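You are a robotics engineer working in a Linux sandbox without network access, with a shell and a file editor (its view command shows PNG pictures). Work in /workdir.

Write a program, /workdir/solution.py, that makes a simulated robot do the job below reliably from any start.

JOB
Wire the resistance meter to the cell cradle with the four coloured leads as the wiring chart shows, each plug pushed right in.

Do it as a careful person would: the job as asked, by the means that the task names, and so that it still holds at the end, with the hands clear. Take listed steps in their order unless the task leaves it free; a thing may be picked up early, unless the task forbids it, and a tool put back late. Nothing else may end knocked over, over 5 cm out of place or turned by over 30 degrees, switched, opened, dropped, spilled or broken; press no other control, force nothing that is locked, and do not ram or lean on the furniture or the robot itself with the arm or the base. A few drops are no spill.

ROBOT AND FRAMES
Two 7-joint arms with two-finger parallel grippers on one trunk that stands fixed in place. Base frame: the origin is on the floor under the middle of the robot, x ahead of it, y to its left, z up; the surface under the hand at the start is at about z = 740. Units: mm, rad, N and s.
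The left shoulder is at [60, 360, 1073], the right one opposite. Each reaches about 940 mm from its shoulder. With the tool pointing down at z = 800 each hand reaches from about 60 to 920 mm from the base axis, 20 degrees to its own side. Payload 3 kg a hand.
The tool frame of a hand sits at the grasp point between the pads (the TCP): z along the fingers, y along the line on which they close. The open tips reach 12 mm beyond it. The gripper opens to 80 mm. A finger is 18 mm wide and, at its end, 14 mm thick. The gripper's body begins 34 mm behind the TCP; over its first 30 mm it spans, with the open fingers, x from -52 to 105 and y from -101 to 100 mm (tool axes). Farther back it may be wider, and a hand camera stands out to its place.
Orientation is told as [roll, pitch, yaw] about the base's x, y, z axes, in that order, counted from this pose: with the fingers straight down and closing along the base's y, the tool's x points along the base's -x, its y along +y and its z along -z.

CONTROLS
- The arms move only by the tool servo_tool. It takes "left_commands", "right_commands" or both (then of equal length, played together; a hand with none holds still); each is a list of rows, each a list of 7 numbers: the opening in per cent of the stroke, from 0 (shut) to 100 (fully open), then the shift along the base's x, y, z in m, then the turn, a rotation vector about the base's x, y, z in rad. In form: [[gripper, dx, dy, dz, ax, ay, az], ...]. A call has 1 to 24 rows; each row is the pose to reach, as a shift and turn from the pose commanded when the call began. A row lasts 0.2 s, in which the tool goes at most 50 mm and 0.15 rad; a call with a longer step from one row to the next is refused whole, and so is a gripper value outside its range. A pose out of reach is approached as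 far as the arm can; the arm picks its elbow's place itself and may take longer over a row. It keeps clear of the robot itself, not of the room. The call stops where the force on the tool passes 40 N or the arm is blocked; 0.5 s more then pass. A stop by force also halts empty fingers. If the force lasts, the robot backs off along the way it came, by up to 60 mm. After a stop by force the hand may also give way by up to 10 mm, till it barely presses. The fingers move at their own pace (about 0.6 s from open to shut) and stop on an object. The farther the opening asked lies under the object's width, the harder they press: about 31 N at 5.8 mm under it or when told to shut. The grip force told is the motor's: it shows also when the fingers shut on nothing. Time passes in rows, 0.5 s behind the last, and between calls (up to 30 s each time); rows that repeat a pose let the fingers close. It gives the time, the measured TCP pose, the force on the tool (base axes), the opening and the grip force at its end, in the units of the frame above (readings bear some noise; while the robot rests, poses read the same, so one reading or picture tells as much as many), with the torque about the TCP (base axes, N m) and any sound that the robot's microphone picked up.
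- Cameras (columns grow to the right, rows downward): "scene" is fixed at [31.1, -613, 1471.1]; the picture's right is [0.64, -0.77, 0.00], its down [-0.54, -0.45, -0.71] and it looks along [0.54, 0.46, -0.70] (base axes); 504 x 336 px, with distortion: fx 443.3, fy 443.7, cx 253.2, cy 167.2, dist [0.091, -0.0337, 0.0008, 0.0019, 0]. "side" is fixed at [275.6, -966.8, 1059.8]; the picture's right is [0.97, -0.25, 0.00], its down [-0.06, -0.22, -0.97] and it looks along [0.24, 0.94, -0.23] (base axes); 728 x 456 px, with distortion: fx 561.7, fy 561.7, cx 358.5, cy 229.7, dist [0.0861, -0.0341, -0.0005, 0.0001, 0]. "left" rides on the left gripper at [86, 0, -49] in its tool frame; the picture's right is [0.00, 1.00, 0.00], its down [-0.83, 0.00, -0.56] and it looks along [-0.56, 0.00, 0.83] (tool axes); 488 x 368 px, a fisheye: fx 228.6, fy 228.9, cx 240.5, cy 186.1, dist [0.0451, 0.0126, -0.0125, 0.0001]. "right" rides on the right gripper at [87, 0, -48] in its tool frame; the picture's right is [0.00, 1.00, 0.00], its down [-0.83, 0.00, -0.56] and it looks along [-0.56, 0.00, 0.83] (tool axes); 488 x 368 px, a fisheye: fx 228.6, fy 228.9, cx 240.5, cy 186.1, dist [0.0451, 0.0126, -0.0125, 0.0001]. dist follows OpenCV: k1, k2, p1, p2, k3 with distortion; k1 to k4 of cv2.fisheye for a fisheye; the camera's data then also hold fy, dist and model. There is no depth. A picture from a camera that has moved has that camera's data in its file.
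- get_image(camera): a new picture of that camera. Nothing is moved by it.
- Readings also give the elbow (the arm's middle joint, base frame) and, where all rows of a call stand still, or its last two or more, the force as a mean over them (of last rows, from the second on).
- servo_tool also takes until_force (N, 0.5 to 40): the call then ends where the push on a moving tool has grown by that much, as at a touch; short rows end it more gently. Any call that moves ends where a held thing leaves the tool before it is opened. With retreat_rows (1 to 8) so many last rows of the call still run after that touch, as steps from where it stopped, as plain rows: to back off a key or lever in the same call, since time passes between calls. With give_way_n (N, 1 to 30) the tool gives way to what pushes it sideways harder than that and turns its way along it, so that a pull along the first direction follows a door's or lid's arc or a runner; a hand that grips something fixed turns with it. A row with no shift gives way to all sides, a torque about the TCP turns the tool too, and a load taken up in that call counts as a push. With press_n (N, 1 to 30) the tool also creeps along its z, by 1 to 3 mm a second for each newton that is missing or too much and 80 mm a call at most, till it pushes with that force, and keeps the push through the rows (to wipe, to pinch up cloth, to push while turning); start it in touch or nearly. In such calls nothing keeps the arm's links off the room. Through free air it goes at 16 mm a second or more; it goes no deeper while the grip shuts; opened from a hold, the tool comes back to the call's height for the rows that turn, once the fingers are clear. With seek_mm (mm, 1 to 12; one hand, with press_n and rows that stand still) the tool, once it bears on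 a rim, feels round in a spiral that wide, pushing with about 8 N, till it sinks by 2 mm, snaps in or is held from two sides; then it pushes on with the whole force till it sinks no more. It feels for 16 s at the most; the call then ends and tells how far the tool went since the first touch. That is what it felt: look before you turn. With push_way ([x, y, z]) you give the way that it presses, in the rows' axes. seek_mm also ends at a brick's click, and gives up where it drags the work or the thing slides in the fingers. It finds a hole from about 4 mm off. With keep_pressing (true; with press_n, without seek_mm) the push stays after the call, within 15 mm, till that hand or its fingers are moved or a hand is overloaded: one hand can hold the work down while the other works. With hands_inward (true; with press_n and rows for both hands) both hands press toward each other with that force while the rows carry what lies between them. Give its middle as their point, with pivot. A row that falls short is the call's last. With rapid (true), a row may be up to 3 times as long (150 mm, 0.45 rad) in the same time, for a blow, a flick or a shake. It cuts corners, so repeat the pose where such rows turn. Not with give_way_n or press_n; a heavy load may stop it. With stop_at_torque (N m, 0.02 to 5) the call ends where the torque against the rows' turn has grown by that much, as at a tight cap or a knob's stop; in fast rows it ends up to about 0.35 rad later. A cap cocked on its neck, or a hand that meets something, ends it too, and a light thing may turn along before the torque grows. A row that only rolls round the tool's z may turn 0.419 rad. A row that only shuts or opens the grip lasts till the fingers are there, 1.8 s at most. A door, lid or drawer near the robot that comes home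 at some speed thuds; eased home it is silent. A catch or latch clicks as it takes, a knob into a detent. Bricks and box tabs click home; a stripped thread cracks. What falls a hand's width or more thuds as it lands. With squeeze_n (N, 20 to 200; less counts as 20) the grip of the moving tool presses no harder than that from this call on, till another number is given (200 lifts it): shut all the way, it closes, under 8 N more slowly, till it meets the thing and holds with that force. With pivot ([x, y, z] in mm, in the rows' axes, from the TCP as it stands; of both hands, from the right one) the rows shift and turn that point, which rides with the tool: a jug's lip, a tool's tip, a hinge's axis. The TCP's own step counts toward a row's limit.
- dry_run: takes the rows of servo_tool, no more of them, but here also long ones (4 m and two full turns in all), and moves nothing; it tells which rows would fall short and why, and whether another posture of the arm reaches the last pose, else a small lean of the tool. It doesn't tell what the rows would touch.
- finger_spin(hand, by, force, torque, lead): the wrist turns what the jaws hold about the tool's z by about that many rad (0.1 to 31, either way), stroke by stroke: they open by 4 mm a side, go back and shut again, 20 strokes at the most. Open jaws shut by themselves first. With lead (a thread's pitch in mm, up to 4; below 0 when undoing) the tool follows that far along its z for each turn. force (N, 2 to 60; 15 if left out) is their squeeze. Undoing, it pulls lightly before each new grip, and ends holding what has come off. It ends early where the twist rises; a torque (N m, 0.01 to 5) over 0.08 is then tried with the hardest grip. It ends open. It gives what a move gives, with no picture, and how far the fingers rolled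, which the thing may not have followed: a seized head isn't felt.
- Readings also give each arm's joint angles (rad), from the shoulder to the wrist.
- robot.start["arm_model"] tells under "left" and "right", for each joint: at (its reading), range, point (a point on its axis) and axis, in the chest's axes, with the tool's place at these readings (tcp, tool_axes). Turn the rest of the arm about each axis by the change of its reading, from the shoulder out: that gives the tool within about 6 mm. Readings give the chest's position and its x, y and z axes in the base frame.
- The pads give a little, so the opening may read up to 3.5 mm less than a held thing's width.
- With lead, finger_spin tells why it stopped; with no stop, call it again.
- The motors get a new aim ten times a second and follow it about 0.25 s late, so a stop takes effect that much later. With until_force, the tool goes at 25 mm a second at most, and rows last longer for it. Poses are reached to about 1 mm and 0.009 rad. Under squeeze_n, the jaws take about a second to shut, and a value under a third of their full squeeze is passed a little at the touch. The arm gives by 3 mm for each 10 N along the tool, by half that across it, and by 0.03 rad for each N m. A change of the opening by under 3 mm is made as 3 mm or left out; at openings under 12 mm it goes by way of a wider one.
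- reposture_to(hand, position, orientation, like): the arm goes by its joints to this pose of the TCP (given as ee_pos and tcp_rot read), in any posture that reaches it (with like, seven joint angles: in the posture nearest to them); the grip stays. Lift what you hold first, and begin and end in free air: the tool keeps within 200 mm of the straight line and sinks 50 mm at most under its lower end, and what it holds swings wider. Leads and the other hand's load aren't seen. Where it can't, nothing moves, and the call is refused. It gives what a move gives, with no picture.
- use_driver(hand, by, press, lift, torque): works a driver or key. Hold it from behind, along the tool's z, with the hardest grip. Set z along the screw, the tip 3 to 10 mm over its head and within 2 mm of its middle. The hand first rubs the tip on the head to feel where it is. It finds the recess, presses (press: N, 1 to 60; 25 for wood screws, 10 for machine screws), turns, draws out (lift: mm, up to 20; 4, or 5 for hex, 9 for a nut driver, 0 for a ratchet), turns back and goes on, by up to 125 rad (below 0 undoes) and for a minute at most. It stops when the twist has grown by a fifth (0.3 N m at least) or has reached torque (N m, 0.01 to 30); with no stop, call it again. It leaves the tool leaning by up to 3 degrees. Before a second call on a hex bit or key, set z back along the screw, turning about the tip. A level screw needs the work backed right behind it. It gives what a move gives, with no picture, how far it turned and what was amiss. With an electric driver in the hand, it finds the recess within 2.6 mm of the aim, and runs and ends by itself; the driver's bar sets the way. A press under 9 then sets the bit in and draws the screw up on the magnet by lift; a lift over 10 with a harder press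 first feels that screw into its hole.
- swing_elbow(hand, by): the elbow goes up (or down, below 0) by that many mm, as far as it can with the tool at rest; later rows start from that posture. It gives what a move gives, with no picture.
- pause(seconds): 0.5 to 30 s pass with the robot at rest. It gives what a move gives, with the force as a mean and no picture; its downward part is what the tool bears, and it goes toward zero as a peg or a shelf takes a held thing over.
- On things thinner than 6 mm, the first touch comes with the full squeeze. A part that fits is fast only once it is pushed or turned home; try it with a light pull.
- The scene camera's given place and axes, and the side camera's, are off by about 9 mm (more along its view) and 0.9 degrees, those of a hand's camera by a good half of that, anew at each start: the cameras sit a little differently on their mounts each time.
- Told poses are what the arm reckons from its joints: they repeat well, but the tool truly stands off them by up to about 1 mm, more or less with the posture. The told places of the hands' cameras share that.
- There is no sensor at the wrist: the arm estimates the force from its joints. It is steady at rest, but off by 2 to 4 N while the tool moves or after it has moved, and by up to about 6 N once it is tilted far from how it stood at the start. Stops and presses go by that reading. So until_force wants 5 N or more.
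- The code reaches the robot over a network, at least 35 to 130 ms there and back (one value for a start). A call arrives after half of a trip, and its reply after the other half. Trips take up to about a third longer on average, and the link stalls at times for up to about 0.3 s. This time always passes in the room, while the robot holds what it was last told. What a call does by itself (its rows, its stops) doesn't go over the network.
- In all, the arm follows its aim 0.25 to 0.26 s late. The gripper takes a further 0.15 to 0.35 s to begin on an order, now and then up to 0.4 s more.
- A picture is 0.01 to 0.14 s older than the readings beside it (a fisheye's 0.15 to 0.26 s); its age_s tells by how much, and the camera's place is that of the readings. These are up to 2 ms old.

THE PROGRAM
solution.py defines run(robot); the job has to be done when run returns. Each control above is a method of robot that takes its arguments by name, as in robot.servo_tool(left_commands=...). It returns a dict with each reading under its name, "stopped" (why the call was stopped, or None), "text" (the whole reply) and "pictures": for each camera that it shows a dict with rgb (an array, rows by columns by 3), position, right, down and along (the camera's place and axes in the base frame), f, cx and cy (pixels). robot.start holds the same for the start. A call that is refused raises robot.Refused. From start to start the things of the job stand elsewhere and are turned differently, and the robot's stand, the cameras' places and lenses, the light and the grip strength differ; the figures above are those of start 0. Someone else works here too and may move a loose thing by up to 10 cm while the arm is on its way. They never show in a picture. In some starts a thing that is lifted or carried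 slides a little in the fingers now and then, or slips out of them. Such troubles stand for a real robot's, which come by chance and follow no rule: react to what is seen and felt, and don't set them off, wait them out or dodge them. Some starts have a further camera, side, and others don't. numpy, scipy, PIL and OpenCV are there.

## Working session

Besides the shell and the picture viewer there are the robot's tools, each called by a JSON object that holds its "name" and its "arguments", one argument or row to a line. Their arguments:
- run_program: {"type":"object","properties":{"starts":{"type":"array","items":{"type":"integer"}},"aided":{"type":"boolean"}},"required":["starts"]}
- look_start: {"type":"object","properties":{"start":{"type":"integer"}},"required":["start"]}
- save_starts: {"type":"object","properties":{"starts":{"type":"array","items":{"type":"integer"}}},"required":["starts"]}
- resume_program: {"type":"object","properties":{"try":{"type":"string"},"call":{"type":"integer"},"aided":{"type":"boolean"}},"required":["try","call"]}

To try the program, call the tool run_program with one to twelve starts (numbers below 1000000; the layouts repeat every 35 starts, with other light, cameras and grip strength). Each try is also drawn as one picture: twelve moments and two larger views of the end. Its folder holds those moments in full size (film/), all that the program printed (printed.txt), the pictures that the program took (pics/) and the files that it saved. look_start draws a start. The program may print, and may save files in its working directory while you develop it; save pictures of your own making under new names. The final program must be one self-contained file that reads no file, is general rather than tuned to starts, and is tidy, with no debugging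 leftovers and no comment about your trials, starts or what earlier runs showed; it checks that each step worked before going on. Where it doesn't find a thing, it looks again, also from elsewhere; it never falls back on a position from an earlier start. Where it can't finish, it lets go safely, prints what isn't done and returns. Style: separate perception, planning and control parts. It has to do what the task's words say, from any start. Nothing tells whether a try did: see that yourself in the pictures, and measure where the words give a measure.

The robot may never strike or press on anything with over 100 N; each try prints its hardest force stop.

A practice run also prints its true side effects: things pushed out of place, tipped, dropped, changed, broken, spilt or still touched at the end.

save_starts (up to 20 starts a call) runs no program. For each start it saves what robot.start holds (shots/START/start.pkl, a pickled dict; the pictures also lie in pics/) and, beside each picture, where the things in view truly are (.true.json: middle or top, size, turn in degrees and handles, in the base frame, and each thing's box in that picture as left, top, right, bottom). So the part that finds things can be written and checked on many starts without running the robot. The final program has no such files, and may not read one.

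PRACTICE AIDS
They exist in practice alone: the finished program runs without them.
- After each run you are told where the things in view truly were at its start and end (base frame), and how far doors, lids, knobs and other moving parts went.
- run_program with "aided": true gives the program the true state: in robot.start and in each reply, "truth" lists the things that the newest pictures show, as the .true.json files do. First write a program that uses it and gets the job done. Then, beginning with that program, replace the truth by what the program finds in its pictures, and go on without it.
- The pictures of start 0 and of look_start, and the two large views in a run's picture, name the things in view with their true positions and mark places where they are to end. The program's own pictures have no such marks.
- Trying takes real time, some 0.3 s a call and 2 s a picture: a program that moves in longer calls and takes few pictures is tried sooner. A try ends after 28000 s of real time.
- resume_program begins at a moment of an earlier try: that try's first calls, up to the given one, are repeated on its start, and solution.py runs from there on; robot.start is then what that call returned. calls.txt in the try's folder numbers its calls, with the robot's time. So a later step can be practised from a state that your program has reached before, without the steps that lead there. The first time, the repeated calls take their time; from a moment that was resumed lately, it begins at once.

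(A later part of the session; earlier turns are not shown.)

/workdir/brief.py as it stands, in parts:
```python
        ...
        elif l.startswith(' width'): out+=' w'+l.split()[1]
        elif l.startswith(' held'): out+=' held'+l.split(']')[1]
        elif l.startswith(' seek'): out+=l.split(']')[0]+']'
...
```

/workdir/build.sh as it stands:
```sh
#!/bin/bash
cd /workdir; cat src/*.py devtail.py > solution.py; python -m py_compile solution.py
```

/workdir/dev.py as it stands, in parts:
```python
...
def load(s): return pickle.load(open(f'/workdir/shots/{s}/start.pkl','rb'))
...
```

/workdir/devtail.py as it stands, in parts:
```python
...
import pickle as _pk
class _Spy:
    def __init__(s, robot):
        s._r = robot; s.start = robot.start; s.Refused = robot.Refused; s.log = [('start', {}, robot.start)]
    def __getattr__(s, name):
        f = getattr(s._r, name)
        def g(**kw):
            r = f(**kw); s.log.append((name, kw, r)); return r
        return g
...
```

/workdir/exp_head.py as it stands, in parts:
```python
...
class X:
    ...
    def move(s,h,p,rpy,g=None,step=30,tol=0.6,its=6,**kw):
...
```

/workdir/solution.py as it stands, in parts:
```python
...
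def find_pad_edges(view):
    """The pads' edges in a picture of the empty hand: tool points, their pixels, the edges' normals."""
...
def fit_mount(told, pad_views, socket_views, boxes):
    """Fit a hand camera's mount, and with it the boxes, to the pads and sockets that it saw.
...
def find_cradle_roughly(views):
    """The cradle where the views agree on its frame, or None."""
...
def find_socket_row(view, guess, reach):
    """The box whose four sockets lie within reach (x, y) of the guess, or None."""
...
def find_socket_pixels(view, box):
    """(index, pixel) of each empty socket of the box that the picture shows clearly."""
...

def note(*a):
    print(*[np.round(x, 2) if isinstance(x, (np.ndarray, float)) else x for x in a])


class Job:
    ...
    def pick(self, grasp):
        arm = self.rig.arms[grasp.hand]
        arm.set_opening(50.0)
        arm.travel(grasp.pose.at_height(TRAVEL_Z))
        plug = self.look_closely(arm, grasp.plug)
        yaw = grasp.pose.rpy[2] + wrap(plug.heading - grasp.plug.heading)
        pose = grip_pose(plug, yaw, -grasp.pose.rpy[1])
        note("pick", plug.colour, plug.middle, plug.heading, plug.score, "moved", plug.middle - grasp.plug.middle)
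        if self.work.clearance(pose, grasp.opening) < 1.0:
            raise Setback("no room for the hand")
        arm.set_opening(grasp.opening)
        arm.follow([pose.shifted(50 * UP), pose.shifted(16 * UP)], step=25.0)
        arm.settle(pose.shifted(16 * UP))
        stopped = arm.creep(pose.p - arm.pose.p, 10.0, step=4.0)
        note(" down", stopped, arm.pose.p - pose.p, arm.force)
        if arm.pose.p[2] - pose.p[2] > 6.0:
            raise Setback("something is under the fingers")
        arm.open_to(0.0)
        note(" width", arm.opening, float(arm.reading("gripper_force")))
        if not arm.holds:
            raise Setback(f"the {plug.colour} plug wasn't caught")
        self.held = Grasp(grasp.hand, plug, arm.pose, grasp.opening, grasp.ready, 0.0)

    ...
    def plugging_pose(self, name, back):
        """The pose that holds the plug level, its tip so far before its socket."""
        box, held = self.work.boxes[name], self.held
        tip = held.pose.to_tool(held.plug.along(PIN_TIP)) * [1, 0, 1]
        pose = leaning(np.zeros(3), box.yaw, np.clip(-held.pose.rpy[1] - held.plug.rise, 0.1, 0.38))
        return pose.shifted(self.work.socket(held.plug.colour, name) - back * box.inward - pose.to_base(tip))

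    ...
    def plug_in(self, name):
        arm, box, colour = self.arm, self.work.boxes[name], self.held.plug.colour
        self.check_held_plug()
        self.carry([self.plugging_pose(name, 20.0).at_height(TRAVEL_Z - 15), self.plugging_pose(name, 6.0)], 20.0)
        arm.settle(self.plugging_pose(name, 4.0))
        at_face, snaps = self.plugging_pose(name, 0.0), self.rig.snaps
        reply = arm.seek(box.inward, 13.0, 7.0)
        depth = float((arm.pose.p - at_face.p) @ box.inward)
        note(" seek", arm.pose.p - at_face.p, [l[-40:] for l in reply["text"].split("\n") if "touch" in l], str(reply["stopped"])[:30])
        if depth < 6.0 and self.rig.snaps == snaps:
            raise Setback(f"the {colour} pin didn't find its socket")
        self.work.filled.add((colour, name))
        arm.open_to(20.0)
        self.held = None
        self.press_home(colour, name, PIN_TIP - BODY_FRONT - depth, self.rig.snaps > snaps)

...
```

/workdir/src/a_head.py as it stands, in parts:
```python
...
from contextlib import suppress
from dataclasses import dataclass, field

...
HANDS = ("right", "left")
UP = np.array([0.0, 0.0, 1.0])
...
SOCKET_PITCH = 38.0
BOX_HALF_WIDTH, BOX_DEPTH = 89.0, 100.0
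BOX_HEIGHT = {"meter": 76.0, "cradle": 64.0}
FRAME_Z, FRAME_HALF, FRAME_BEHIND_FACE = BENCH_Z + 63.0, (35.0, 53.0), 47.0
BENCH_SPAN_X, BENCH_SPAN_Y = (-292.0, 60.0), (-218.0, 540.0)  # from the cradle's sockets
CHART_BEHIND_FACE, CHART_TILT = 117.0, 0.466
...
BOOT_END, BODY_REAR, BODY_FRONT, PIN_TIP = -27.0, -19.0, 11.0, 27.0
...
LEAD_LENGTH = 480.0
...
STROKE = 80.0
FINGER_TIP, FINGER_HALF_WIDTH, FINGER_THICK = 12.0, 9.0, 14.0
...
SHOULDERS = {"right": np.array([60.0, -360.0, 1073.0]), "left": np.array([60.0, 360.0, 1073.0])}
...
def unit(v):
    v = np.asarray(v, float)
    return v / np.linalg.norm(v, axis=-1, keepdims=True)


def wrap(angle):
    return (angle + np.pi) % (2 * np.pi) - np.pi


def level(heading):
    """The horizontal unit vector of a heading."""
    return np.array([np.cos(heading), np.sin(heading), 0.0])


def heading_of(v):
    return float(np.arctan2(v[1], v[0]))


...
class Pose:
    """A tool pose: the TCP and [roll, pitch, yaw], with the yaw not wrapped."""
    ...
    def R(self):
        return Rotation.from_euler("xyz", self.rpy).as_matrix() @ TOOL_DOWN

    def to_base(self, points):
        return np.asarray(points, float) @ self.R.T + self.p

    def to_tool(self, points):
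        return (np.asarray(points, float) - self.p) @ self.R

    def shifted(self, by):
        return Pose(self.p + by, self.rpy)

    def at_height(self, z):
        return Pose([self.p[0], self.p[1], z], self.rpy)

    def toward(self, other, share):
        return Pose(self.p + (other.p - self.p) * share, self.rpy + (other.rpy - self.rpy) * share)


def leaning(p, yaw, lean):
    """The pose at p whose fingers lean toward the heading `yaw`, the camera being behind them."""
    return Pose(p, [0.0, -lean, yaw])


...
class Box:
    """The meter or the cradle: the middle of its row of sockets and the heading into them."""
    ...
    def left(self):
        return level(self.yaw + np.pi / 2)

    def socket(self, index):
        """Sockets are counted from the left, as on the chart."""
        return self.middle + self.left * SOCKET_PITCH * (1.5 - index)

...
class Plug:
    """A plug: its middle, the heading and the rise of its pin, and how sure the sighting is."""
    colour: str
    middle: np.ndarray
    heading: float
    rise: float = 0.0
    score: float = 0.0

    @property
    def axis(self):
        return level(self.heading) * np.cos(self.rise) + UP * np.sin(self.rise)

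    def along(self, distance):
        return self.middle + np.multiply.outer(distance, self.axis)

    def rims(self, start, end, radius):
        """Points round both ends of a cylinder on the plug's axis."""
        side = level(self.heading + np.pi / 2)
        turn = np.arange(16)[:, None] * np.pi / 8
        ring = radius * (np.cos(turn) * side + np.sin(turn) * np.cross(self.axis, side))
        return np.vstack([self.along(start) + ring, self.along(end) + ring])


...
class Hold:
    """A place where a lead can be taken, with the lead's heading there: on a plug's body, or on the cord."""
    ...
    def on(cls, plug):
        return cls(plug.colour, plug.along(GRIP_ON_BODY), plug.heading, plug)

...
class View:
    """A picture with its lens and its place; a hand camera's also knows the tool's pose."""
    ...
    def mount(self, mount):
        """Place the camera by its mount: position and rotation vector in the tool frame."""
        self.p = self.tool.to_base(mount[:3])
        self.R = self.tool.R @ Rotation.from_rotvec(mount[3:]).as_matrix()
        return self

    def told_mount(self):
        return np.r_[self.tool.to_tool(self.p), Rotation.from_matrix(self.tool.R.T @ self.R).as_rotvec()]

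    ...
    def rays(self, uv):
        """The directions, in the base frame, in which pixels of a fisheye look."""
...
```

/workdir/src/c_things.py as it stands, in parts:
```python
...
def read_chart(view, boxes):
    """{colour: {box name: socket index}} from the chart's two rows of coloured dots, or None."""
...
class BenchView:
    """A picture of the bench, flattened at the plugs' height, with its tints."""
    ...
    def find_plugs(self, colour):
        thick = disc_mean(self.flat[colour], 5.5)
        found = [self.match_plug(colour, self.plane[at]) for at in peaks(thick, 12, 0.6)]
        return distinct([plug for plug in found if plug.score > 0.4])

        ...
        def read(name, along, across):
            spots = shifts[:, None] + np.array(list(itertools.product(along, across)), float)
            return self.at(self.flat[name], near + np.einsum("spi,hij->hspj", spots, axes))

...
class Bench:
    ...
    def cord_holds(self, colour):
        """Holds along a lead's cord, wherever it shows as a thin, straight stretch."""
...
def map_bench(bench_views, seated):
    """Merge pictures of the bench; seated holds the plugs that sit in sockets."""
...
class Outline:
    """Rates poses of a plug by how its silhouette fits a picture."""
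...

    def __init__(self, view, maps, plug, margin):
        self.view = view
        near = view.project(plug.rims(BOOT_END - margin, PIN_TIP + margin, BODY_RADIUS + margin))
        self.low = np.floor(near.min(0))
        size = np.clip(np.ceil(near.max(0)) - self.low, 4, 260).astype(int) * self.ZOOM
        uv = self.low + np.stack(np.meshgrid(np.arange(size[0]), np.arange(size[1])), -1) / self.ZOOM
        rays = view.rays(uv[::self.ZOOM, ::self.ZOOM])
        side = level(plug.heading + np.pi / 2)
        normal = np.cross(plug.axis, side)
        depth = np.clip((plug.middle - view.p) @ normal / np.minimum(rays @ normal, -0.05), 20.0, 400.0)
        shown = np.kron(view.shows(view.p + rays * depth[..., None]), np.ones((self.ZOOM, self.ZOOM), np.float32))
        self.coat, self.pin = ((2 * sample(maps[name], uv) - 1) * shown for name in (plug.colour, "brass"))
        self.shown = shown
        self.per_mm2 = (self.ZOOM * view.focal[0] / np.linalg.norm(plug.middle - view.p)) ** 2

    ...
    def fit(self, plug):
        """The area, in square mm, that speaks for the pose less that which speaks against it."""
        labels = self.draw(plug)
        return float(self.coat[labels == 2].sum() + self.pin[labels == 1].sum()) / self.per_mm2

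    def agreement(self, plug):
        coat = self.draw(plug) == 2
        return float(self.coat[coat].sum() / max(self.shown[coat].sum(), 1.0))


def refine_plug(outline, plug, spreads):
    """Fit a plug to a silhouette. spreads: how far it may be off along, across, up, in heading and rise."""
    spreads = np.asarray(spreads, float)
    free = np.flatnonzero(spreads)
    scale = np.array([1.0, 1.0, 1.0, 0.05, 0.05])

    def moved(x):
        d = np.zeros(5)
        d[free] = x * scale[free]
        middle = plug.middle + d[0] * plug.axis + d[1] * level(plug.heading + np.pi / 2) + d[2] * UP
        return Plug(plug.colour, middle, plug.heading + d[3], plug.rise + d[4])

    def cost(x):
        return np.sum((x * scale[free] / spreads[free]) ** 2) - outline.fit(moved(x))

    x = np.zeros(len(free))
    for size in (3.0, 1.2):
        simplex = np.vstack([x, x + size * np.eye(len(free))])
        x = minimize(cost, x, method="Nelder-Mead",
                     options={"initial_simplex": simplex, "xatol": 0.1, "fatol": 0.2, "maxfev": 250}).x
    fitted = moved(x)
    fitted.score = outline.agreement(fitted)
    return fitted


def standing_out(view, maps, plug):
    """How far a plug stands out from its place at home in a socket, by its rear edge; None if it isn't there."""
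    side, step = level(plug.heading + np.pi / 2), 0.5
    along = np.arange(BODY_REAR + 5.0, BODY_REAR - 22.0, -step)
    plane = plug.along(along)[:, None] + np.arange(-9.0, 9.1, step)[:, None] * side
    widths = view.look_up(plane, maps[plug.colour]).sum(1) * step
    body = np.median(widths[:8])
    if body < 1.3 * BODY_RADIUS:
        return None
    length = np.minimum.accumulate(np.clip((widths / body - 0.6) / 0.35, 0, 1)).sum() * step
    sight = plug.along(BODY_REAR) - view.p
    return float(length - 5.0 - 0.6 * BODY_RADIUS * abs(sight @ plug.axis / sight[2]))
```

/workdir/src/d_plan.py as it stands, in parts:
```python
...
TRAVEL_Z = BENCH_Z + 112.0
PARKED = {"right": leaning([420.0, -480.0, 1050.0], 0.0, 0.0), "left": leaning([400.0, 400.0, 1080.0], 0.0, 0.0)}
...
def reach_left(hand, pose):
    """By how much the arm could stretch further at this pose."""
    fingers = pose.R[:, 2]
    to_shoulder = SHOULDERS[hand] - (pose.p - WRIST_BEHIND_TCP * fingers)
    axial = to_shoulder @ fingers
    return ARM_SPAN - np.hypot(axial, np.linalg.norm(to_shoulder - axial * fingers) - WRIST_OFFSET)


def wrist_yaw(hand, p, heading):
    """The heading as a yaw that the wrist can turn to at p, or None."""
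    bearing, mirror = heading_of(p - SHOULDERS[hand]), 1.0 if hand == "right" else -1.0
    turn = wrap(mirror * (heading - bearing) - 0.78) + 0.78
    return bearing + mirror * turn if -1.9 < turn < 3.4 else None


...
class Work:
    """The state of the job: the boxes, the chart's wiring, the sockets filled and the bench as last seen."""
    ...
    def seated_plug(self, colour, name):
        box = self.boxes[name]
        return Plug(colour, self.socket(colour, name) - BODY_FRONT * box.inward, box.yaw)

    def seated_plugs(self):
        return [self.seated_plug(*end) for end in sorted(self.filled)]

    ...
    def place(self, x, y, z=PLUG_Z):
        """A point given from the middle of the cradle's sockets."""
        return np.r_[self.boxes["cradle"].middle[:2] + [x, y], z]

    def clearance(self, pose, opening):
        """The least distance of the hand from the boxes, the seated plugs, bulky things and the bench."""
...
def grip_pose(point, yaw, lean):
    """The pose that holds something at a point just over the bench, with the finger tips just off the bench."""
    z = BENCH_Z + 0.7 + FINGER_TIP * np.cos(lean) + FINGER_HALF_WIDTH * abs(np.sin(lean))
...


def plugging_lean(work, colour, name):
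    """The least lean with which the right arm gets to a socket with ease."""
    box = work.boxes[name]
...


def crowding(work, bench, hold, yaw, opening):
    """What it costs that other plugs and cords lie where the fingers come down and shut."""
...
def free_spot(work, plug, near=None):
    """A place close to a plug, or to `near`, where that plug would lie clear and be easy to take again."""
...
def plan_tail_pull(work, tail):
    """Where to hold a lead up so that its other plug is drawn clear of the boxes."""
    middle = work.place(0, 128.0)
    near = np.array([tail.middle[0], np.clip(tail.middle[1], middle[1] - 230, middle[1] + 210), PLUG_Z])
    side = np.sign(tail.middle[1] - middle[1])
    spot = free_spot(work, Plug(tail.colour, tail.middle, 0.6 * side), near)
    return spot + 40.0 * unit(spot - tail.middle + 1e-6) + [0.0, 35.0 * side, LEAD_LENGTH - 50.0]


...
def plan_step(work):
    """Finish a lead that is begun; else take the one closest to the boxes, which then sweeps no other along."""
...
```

View /workdir/v/a.png

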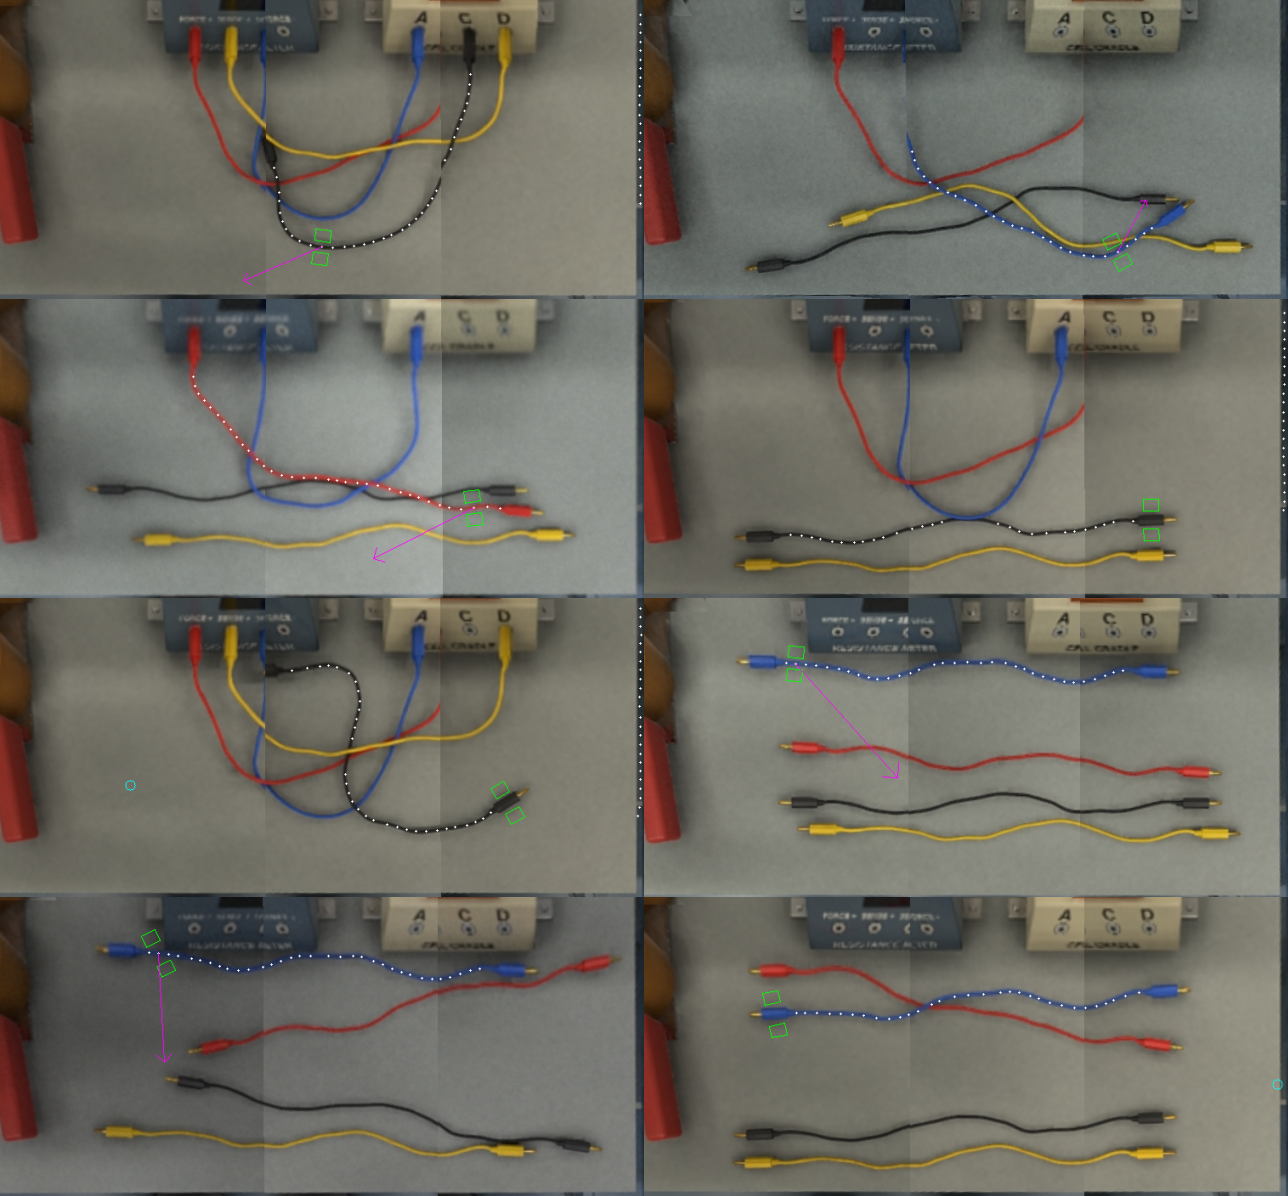

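```bash
cd /workdir && python - <<'E'
p='src/a_head.py'; s=open(p).read()
s=s.replace("(-218.0, 540.0)","(-209.0, 540.0)")
open(p,'w').write(s)
p='src/d_plan.py'; s=open(p).read()
s=s.replace('''    return spot + 40.0 * unit(spot - tail.middle + 1e-6) + [0.0, 35.0 * side, LEAD_LENGTH - 50.0]
''','''    top = spot + 40.0 * unit(spot - tail.middle + 1e-6) + [0.0, 35.0 * side, LEAD_LENGTH - 50.0]
    return np.clip(top, work.place(-250.0, -160.0), work.place(-130.0, 420.0, top[2]))
''')
open(p,'w').write(s)
E
cat > src/f_arm.py <<'E'

# ======================================================================= control

class Setback(Exception):
    """A step didn't work; the job looks afresh and goes on."""


class Stopped(Setback):
    """A move met resistance, or what was held left the fingers."""


class Arm:
    """One arm with its gripper and its camera."""

    def __init__(self, rig, hand):
        self.rig, self.hand = rig, hand
        self.yaw = 0.0
        self.grip = min(100.0, 100.0 * self.opening / STROKE)
        self.told_mount = self.mount = View(rig.start_pictures[hand], self.pose, self.opening).told_mount()

    def reading(self, name):
        return self.rig.readings[f"{self.hand}_{name}"]

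    @property
    def pose(self):
        roll, pitch, yaw = self.reading("tcp_rot")
        return Pose(self.reading("ee_pos"), [roll, pitch, self.yaw + wrap(yaw - self.yaw)])

    @property
    def opening(self):
        return float(self.reading("grip_width"))

    def holds(self, hold):
        """Whether the shut fingers have the plug's body, or the cord, between them."""
        least, most = (8.5, 15.0) if hold.plug else (1.0, 7.5)
        return self.grip == 0 and least < self.opening < most

    def look(self):
        picture = self.rig.call("get_image", camera=self.hand)["pictures"][self.hand]
        return View(picture, self.pose, self.opening).mount(self.mount)

    def play(self, shifts, turns=None, **options):
        """Send rows: shifts in mm and turns as rotation vectors, from the pose last commanded."""
        turns = np.zeros((len(shifts), 3)) if turns is None else turns
        rows = [[float(value) for value in (self.grip, *np.divide(shift, 1000), *turn)]
                for shift, turn in zip(shifts, turns)]
        return self.rig.call("servo_tool", **{f"{self.hand}_commands": rows}, **options)

    def follow(self, waypoints, step=40.0, limit=None):
        """Go through the waypoints in straight lines; with a force limit, slowly and only up to that force."""
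        poses, last = [], self.pose
        for target in waypoints:
            count = max(np.linalg.norm(target.p - last.p) / step, np.linalg.norm(target.rpy - last.rpy) / 0.13)
            count = int(np.ceil(count + 1e-6))
            poses += [last.toward(target, (i + 1) / count) for i in range(count)]
            last = target
        for part in np.array_split(np.array(poses, object), -(-len(poses) // 22)):
            now, part = self.pose, [*part, part[-1]]
            reply = self.play([pose.p - now.p for pose in part],
                              [Rotation.from_matrix(pose.R @ now.R.T).as_rotvec() for pose in part],
                              **({"until_force": limit} if limit else {}))
            yaw = self.reading("tcp_rot")[2]
            self.yaw = min((pose.rpy[2] for pose in [now] + part), key=lambda planned: abs(wrap(planned - yaw)))
            if reply["stopped"]:
                raise Stopped(f"the {self.hand} arm {reply['stopped']}")
            if np.linalg.norm(self.pose.p - part[-1].p) > 8 or np.abs(self.pose.rpy - part[-1].rpy).max() > 0.08:
                raise Setback(f"the {self.hand} arm fell short")

    def travel(self, target):
        """Go to a pose by way of a height at which the hand clears everything on the bench."""
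        now = self.pose
        way = [now.at_height(max(now.p[2], TRAVEL_Z)), target.at_height(max(target.p[2], TRAVEL_Z)), target]
        self.follow([pose for pose, last in zip(way, [now] + way)
                     if pose is target or np.abs(np.r_[pose.p - last.p, pose.rpy - last.rpy]).max() > 0.1])

    def settle(self, target):
        """Take out what is left of the way to a pose that is all but reached."""
        for _ in range(3):
            if np.linalg.norm(self.pose.p - target.p) < 0.7 and np.abs(self.pose.rpy - target.rpy).max() < 0.012:
                return
            self.follow([target])

    def shift(self, by, step=20.0, **options):
        """Move by an amount, wherever a push or a touch has left the tool."""
        count = int(np.clip(np.ceil(np.linalg.norm(by) / step), 1, 22))
        return self.play([by * min(i + 1, count) / count for i in range(count + 1)], **options)

    def creep(self, by, limit):
        """Shift the tool slowly till the force has grown by the limit."""
        self.shift(by, 4.0, until_force=limit)

    def seek(self, way, force, radius):
        """Push along a way and feel round for a hole; tell whether the tool sank into one."""
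        reply = self.play(np.zeros((3, 3)), press_n=force, seek_mm=radius, push_way=way.tolist())
        note("   seek:", [l[-25:] for l in reply["text"].split("\n") if "first touch" in l], str(reply["stopped"])[28:110] if "sank and bears" not in str(reply["stopped"]) else "")
        return "sank" in str(reply["stopped"])

    def press(self, way, force, shifts):
        """Push along a way while going through some shifts across it."""
        self.play(shifts, press_n=force, push_way=way.tolist())

    def set_opening(self, opening):
        """The fingers will go there during the next move."""
        self.grip = 100.0 * opening / STROKE

    def open_to(self, opening):
        self.set_opening(opening)
        self.play(np.zeros((2, 3)))


class Rig:
    """The robot with its newest readings and a count of the snaps that it has heard."""

    def __init__(self, robot):
        self.robot, self.readings = robot, dict(robot.start)
        self.start_pictures = robot.start["pictures"]
        self.snaps = 0
        self.arms = {hand: Arm(self, hand) for hand in HANDS}

    def call(self, control, **arguments):
        try:
            reply = getattr(self.robot, control)(**arguments)
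        except self.robot.Refused as refusal:
            raise Setback(f"{control} was refused: {refusal}") from refusal
        self.readings.update(reply)
        self.snaps += "snap" in str(reply.get("heard"))
        if reply.get("heard"): note(" heard", reply["heard"])
        return reply
E
cat > src/g_job.py <<'E'


# ======================================================================= the job

CARRY_LIMIT = 12.0
MOST_STEPS = 36


class Job:
    """The right arm does the wiring; the left one only fetches leads that lie out of its reach."""

    def __init__(self, robot):
        self.rig = Rig(robot)
        self.right, self.left = self.rig.arms["right"], self.rig.arms["left"]
        self.work = None
        self.held = None

    # ------------------------------------------------------------------- looking round

    def find_boxes(self):
        """Find both rows of sockets from afar; return them with the picture that shows them."""
        views = [View(picture) for name, picture in self.rig.start_pictures.items() if name not in HANDS]
        for arm in self.rig.arms.values():
            view = View(self.rig.start_pictures[arm.hand], arm.pose, arm.opening)
            arm.mount, _ = fit_mount(arm.told_mount, [(view, find_pad_edges(view))], [], {})
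            views.append(view.mount(arm.mount))
        self.left.travel(PARKED["left"])
        for lookout, back, lean in ((None, 75.0, 0.3), (-300.0, 55.0, 0.15), (-150.0, 100.0, 0.4), (-450.0, 75.0, 0.3)):
            if lookout is not None:
                self.right.travel(leaning([520.0, lookout, 1030.0], 0.0, 0.15))
                views.append(self.right.look())
            cradle = find_cradle_roughly(views)
            if cradle is None:
                continue
            self.right.travel(leaning(cradle.middle + [-back, BOXES_APART / 2, 126.0], 0.0, lean))
            view = self.right.look()
            meter = Box("meter", cradle.middle + BOXES_APART * cradle.left, cradle.yaw)
            boxes = {box.name: find_socket_row(view, box, (60, 60)) for box in (cradle, meter)}
            if all(boxes.values()):
                return boxes, view
        raise Setback("the sockets of the meter and the cradle weren't found")

    def measure_boxes(self, boxes, first_view):
        """Look at the sockets from close by, and fit their places together with the camera's mount."""
        arm, views = self.right, [first_view]
        stands = ((40.0, 880.0, 0.0), (45.0, 820.0, 0.3))
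        for name, order in (("meter", stands), ("cradle", stands[::-1])):
            for back, z, lean in order:
                box = boxes[name]
                arm.follow([leaning(box.middle - back * box.inward, box.yaw, lean).at_height(z)])
                views.append(arm.look())
        pads = [(view, find_pad_edges(view)) for view in views]
        for _ in range(2):
            sockets = [(view, name, index, uv) for view in views for name, box in boxes.items()
                       for index, uv in find_socket_pixels(view, box)
                       if np.linalg.norm(view.p - box.socket(index)) < 280]
            arm.mount, boxes = fit_mount(arm.told_mount, pads, sockets, boxes)
            for view in views:
                view.mount(arm.mount)
        return boxes

    def find_wiring(self):
        for x, y, z, lean in ((-55, 128, 1060, 0.6), (-30, 128, 1000, 0.8), (-80, 60, 1040, 0.7), (-80, 190, 1080, 0.55)):
            self.right.travel(leaning(self.work.place(x, y, z), 0.0, lean))
            wiring = read_chart(self.right.look(), self.work.boxes)
            if wiring:
                return wiring
        raise Setback("the wiring chart couldn't be read")

    def survey(self, aside=0.0):
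        """Map the bench from three stands over it."""
        arm, work = self.right, self.work
        arm.set_opening(STROKE)
        views = []
        for y in sorted((-80.0, 125.0, 330.0), reverse=bool(arm.pose.p[1] > work.place(0, 125)[1])):
            arm.travel(leaning(work.place(-125.0 - abs(aside), y + aside, 962.0), 0.0, -0.15))
            views.append(BenchView(arm.look(), work.boxes))
        work.bench = map_bench(views, work.seated_plugs())

    def inspect(self, name):
        """Look at the plugs in a box; strike off those that aren't there, and return those that stand out."""
        box, work = self.work.boxes[name], self.work
        self.right.set_opening(STROKE)
        self.right.travel(leaning(box.middle - 40.0 * box.inward, box.yaw, 0.0).at_height(880.0))
        seen = BenchView(self.right.look(), work.boxes)
        out = {colour: standing_out(seen.view, seen.tints, work.seated_plug(colour, name))
               for colour in COLOURS if (colour, name) in work.filled}
        note("inspect", name, {c: o if o is None else round(o, 1) for c, o in out.items()})
        work.filled -= {(colour, name) for colour in out if out[colour] is None}
        return {(colour, name): gap for colour, gap in out.items() if gap is not None and gap > 1.8}

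    def look_closely(self, arm, grasp):
        """The grasp set right by a picture from just above it."""
        seen, hold = BenchView(arm.look(), self.work.boxes), grasp.hold
        bench = map_bench([seen], self.work.seated_plugs())
        holds = [Hold.on(plug) for plug in seen.find_plugs(hold.colour)] if hold.plug else bench.cord_holds(hold.colour)
        found = min(holds, key=lambda other: np.linalg.norm(other.point - hold.point), default=None)
        if found and not hold.plug:
            found.heading = hold.heading + wrap(2 * (found.heading - hold.heading)) / 2
        if not found or np.linalg.norm(found.point - hold.point) > 20 or abs(wrap(found.heading - hold.heading)) > 0.5:
            raise Setback(f"the {hold.colour} lead isn't where it was seen")
        if hold.plug:
            found = Hold.on(refine_plug(Outline(seen.view, seen.tints, found.plug), found.plug))
        yaw = grasp.pose.rpy[2] + wrap(found.heading - hold.heading)
        pose = grip_pose(found.point, yaw, -grasp.pose.rpy[1])
        note("pick", hold.colour, found.point, found.heading, "c", crowding(self.work, bench, found, yaw, grasp.opening), "moved")
        if (self.work.clearance(pose, grasp.opening) < 0.5
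                or crowding(self.work, bench, found, yaw, grasp.opening) > grasp.cost + 7.0):
            raise Setback(f"there is no room for the hand at the {hold.colour} lead")
        return replace(grasp, hold=found, pose=pose)

    # ------------------------------------------------------------------- handling a lead

    def pick(self, grasp):
        arm = self.rig.arms[grasp.hand]
        arm.set_opening(50.0)
        arm.travel(grasp.pose.at_height(TRAVEL_Z))
        grasp = self.look_closely(arm, grasp)
        arm.set_opening(grasp.opening)
        arm.follow([grasp.pose.shifted(50 * UP), grasp.pose.shifted(16 * UP)], step=25.0)
        arm.settle(grasp.pose.shifted(16 * UP))
        arm.creep(grasp.pose.p - arm.pose.p, 10.0)
        if arm.pose.p[2] - grasp.pose.p[2] > 1.5: note(" down True", arm.pose.p - grasp.pose.p)
        if arm.pose.p[2] - grasp.pose.p[2] > 4.5:
            raise Setback("something is under the fingers")
        arm.open_to(0.0)
        note(" width", arm.opening)
        if not arm.holds(grasp.hold):
            raise Setback(f"the {grasp.hold.colour} lead wasn't caught")
        self.held = replace(grasp, pose=arm.pose)
        self.carry([arm.pose.at_height(TRAVEL_Z)])

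    def carry(self, waypoints):
        """Move with the lead in hand, and stop as soon as a cord pulls."""
        arm = self.rig.arms[self.held.hand]
        arm.follow(waypoints, step=30.0, limit=CARRY_LIMIT)
        if not arm.holds(self.held.hold):
            raise Setback(f"the {self.held.hold.colour} lead has slipped out")

    def pull_tail(self, top):
        """Raise the lead till its other plug trails under the hand."""
        yaw = wrist_yaw("right", top, heading_of(top - SHOULDERS["right"]))
        poses = [leaning(top, yaw, lean) for lean in (0.2, 0.5, 0.8, 1.1)]
        self.carry([next((pose for pose in poses if reach_left("right", pose) > 10), poses[-1])])
        note(" top")

    def lay_down(self, spot):
        """Lay the held part of the lead at a spot; a plug that hangs from its cord is trailed out behind it."""
        arm, hold = self.rig.arms[self.held.hand], self.held.hold
        pose = self.held.pose.shifted((spot - hold.point) * [1, 1, 0])
        above = pose if hold.plug else pose.shifted(30.0 * level(hold.heading))
        self.carry([above.at_height(min(arm.pose.p[2], TRAVEL_Z)), pose.shifted(15 * UP)])
        arm.creep(-14.0 * UP, 7.0)
        self.let_go(arm)

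    def let_go(self, arm):
        arm.open_to(20.0)
        self.held = None
        arm.shift(28.0 * UP)
        arm.follow([arm.pose.at_height(max(arm.pose.p[2], TRAVEL_Z))])

    # ------------------------------------------------------------------- plugging in

    def plugging_pose(self, name, back):
        """The pose that holds the plug level, its tip so far before its socket."""
        box, held = self.work.boxes[name], self.held
        tip = held.pose.to_tool(held.hold.plug.along(PIN_TIP)) * [1, 0, 1]
        pose = leaning(np.zeros(3), box.yaw, -held.pose.rpy[1])
        return pose.shifted(self.work.socket(held.hold.colour, name) - back * box.inward - pose.to_base(tip))

    def plug_in(self, name):
        arm, box, colour = self.right, self.work.boxes[name], self.held.hold.colour
        self.carry([self.plugging_pose(name, 50.0).at_height(TRAVEL_Z)])
        snaps, at_face = self.rig.snaps, self.plugging_pose(name, 0.0)
        try:
            self.carry([self.plugging_pose(name, 20.0).shifted(25 * UP), self.plugging_pose(name, 6.0)])
            arm.settle(self.plugging_pose(name, 4.0))
            sank = arm.seek(box.inward, 13.0, 7.0)
            depth = float((arm.pose.p - at_face.p) @ box.inward)
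            note(" seek", arm.pose.p - at_face.p)
            if self.rig.snaps == snaps and not (sank and depth > 6.0):
                raise Setback(f"the {colour} pin didn't find its socket")
        except Setback:
            arm.shift(-30.0 * box.inward, 10.0)
            arm.shift((TRAVEL_Z - arm.pose.p[2]) * UP)
            raise
        self.work.filled.add((colour, name))
        arm.open_to(20.0)
        self.held = None
        if self.rig.snaps > snaps:
            self.press_home(colour, name, 0.0)
        elif not self.press_home(colour, name, max(PIN_TIP - BODY_FRONT - depth, 4.0)):
            self.inspect(name)

    def press_home(self, colour, name, out):
        """Shut the fingers round the boot of a plug that stands out so far, push, and work it up and down.

        Tell whether it was heard to snap in.
        """
        arm, box, snaps = self.right, self.work.boxes[name], self.rig.snaps
        pose = leaning(np.zeros(3), box.yaw, plugging_lean(self.work, colour, name))
        shoulder = self.work.seated_plug(colour, name).along(BODY_REAR - out - 2.5)
        pose = pose.shifted(shoulder - pose.to_base([-FINGER_HALF_WIDTH, 0, 6.0]))
        arm.set_opening(20.0)
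        if arm.pose.p[2] > pose.p[2] + 20.0:
            arm.travel(pose.at_height(TRAVEL_Z))
            arm.follow([pose], limit=CARRY_LIMIT)
        else:
            arm.follow([pose], step=10.0)
        arm.settle(pose)
        arm.open_to(0.0)
        note(" boot", arm.opening)
        if arm.opening < 1.0:
            self.work.filled.discard((colour, name))
            raise Setback(f"the {colour} plug isn't in its socket")
        sweep = (0, 0, 1, 2, 3, 4, 5, 4, 3, 2, 1, 0, -1, -2, -1, 0) if out else (0, 0, 0, 1, 2, 1, 0, 0)
        for force in (28.0, 30.0) if out else (20.0,):
            arm.press(box.inward, force, np.outer(sweep, UP))
            note(" pressed", arm.pose.p - pose.p)
            if self.rig.snaps > snaps:
                break
        arm.open_to(20.0)
        arm.shift(28.0 * UP - 8.0 * box.inward)
        arm.follow([arm.pose.at_height(TRAVEL_Z)])
        return self.rig.snaps > snaps

    # ------------------------------------------------------------------- the course of the job

    def take_step(self, step):
        by_left = step.grasp.hand == "left"
        if by_left:
            self.right.travel(PARKED["right"])
        self.pick(step.grasp)
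        if step.tail_pull is not None:
            self.pull_tail(step.tail_pull)
        if step.box:
            self.plug_in(step.box)
        else:
            self.lay_down(step.spot)
        if by_left:
            self.left.travel(PARKED["left"])

    def recover(self, snagged):
        """Lay down what is held, where it was taken if a cord pulled, and bring both hands clear."""
        held = self.held
        if held:
            spots = [held.hold.point]
            if held.hold.plug and not snagged:
                spots.insert(0, free_spot(self.work, held.hold.plug) + held.hold.point - held.hold.plug.middle)
            for spot in spots:
                if self.held and self.rig.arms[held.hand].holds(held.hold):
                    with suppress(Setback):
                        self.lay_down(spot)
        for arm in self.rig.arms.values():
            with suppress(Setback):
                if self.held and self.held.hand == arm.hand and arm.holds(self.held.hold):
                    arm.creep((self.held.pose.p[2] + 10.0 - arm.pose.p[2]) * UP, 7.0)
                if arm.grip == 0 or arm.pose.p[2] < TRAVEL_Z - 5:
                    self.let_go(arm)
        self.held = None
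        if np.linalg.norm(self.left.pose.p - PARKED["left"].p) > 20:
            with suppress(Setback):
                self.left.travel(PARKED["left"])

    def wire_next(self):
        """Plan and take one step; where none shows, look from elsewhere. Tell whether there was one."""
        for aside in (0.0, -35.0, 35.0):
            self.survey(aside)
            step = plan_step(self.work)
            if step:
                break
        else:
            return False
        g = step.grasp
        note("STEP", len(SPY.log), g.hold.colour, g.hand, "plug" if g.hold.plug else "cord", round(float(g.cost), 1), g.pose.rpy[1:], step.box, "" if step.spot is None else step.spot[:2].round(), "" if step.tail_pull is None else step.tail_pull[:2].round())
        try:
            self.take_step(step)
        except Setback:
            self.work.failures.append(step.grasp)
            raise
        return True

    def wire(self):
        """Work till every plug is seen at home or nothing more can be done; return the plugs that stand out."""
        work, standing, presses = self.work, {}, 0
        for _ in range(MOST_STEPS):
            try:
                if len(work.filled) < 2 * len(COLOURS):
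                    if not self.wire_next():
                        break
                    continue
                standing = {**self.inspect("cradle"), **self.inspect("meter")}
                if len(work.filled) == 2 * len(COLOURS) and (not standing or presses >= 2):
                    break
                presses += bool(standing)
                for (colour, name), out in standing.items():
                    self.press_home(colour, name, out)
            except Setback as setback:
                print(f"Setback: {setback}")
                self.recover(snagged=isinstance(setback, Stopped))
        return standing

    def run(self):
        try:
            self.work = Work(self.measure_boxes(*self.find_boxes()))
            note("boxes", *[np.r_[b.middle, b.yaw] for b in self.work.boxes.values()])
            SPY.log.append(("work", {}, {"boxes": {n: (b.middle, b.yaw) for n, b in self.work.boxes.items()}, "mount": {h: a.mount for h, a in self.rig.arms.items()}}))
            self.work.wiring = self.find_wiring()
        except Setback as setback:
            print(f"Not done: no lead is plugged in, as {setback}.")
            return
        standing = self.wire()
        with suppress(Setback):
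            self.right.travel(leaning(self.work.place(-200.0, -150.0, 1020.0), 0.0, 0.0))
        for colour, name in itertools.product(COLOURS, self.work.boxes):
            if (colour, name) not in self.work.filled:
                print(f"Not done: the {colour} lead isn't plugged into the {name}.")
            elif (colour, name) in standing:
                print(f"Not done: the {colour} plug in the {name} doesn't look pushed right in.")


def run(robot):
    Job(robot).run()
E
python - <<'E'
import os; os.chdir('/workdir')
p='src/a_head.py'; s=open(p).read()
s=s.replace("import dataclass, field","import dataclass, field, replace").replace("BOX_HALF_WIDTH, BOX_DEPTH = 89.0, 100.0","BOX_HALF_WIDTH, BOX_DEPTH, BOXES_APART = 89.0, 100.0, 256.0")
open(p,'w').write(s)
p='src/c_things.py'; s=open(p).read()
s=s.replace('''    def __init__(self, view, maps, plug, margin):
''','''    def __init__(self, view, maps, plug, margin=8.0):
''')
a=s.index('def refine_plug'); b=s.index('def standing_out')
s=s[:a]+'''def refine_plug(outline, plug):
    """Fit the place and the heading of a lying plug to its silhouette."""
    def moved(x):
        middle = plug.middle + x[0] * plug.axis + x[1] * level(plug.heading + np.pi / 2)
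        return Plug(plug.colour, middle, plug.heading + 0.05 * x[2])

    def cost(x):
        return np.sum((x / [4.0, 3.0, 4.0]) ** 2) - outline.fit(moved(x))

    x = np.zeros(3)
    for size in (3.0, 1.2):
        options = {"initial_simplex": np.vstack([x, x + size * np.eye(3)]), "xatol": 0.1, "fatol": 0.2, "maxfev": 250}
        x = minimize(cost, x, method="Nelder-Mead", options=options).x
    return moved(x)


'''+s[b:]
a=s.index('    def agreement'); b=s.index('def refine_plug')
s=s[:a].rstrip()+'\n\n\n'+s[b:]
s=s.replace("        self.shown = shown\n        self.per_mm2","        self.per_mm2")
open(p,'w').write(s)
p='src/a_head.py'; s=open(p).read()
s=s.replace('''"""A plug: its middle, the heading and the rise of its pin, and how sure the sighting is."""''','''"""A level plug: its middle, the heading of its pin, and how sure the sighting is."""''').replace("    rise: float = 0.0\n","").replace("level(self.heading) * np.cos(self.rise) + UP * np.sin(self.rise)","level(self.heading)")
s=s.replace("np.sin(turn) * np.cross(self.axis, side))","np.sin(turn) * UP)")
open(p,'w').write(s)
p='src/c_things.py'; s=open(p).read()
s=s.replace('''        side = level(plug.heading + np.pi / 2)
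        normal = np.cross(plug.axis, side)
        depth = np.clip((plug.middle - view.p) @ normal / np.minimum(rays @ normal, -0.05), 20.0, 400.0)
''','''        depth = np.clip((plug.middle[2] - view.p[2]) / np.minimum(rays[..., 2], -0.05), 20.0, 400.0)
''')
open(p,'w').write(s)
p='devtail.py'; s=open(p).read()
s=s.replace("class _Spy","def note(*a):\n    print(*[np.round(x, 2) if isinstance(x, (np.ndarray, float)) else x for x in a])\nnp.set_printoptions(suppress=True)\nclass _Spy")
open(p,'w').write(s)
p='brief.py'; s=open(p).read()
s=s.replace("        elif l.startswith(' held')","        elif l.startswith(' seek:'):\n            if 'it ' in l or 'felt' in l: out+=l\n        elif l.startswith(' held')")
open(p,'w').write(s)
E
./build.sh; python -m pyflakes solution.py 2>/dev/null | head; python - <<'E'
import pickle
log=pickle.load(open('/workdir/runs/012_start2/log.pkl','rb'))
print([ (k, str(v)[:60]) for k,v in [l for l in log if l[0]=='get_image'][3][2].items() if k not in('pictures','truth')])
E
```

```text
[('stopped', 'None'), ('text', 'taken'), ('taken', '')]
```

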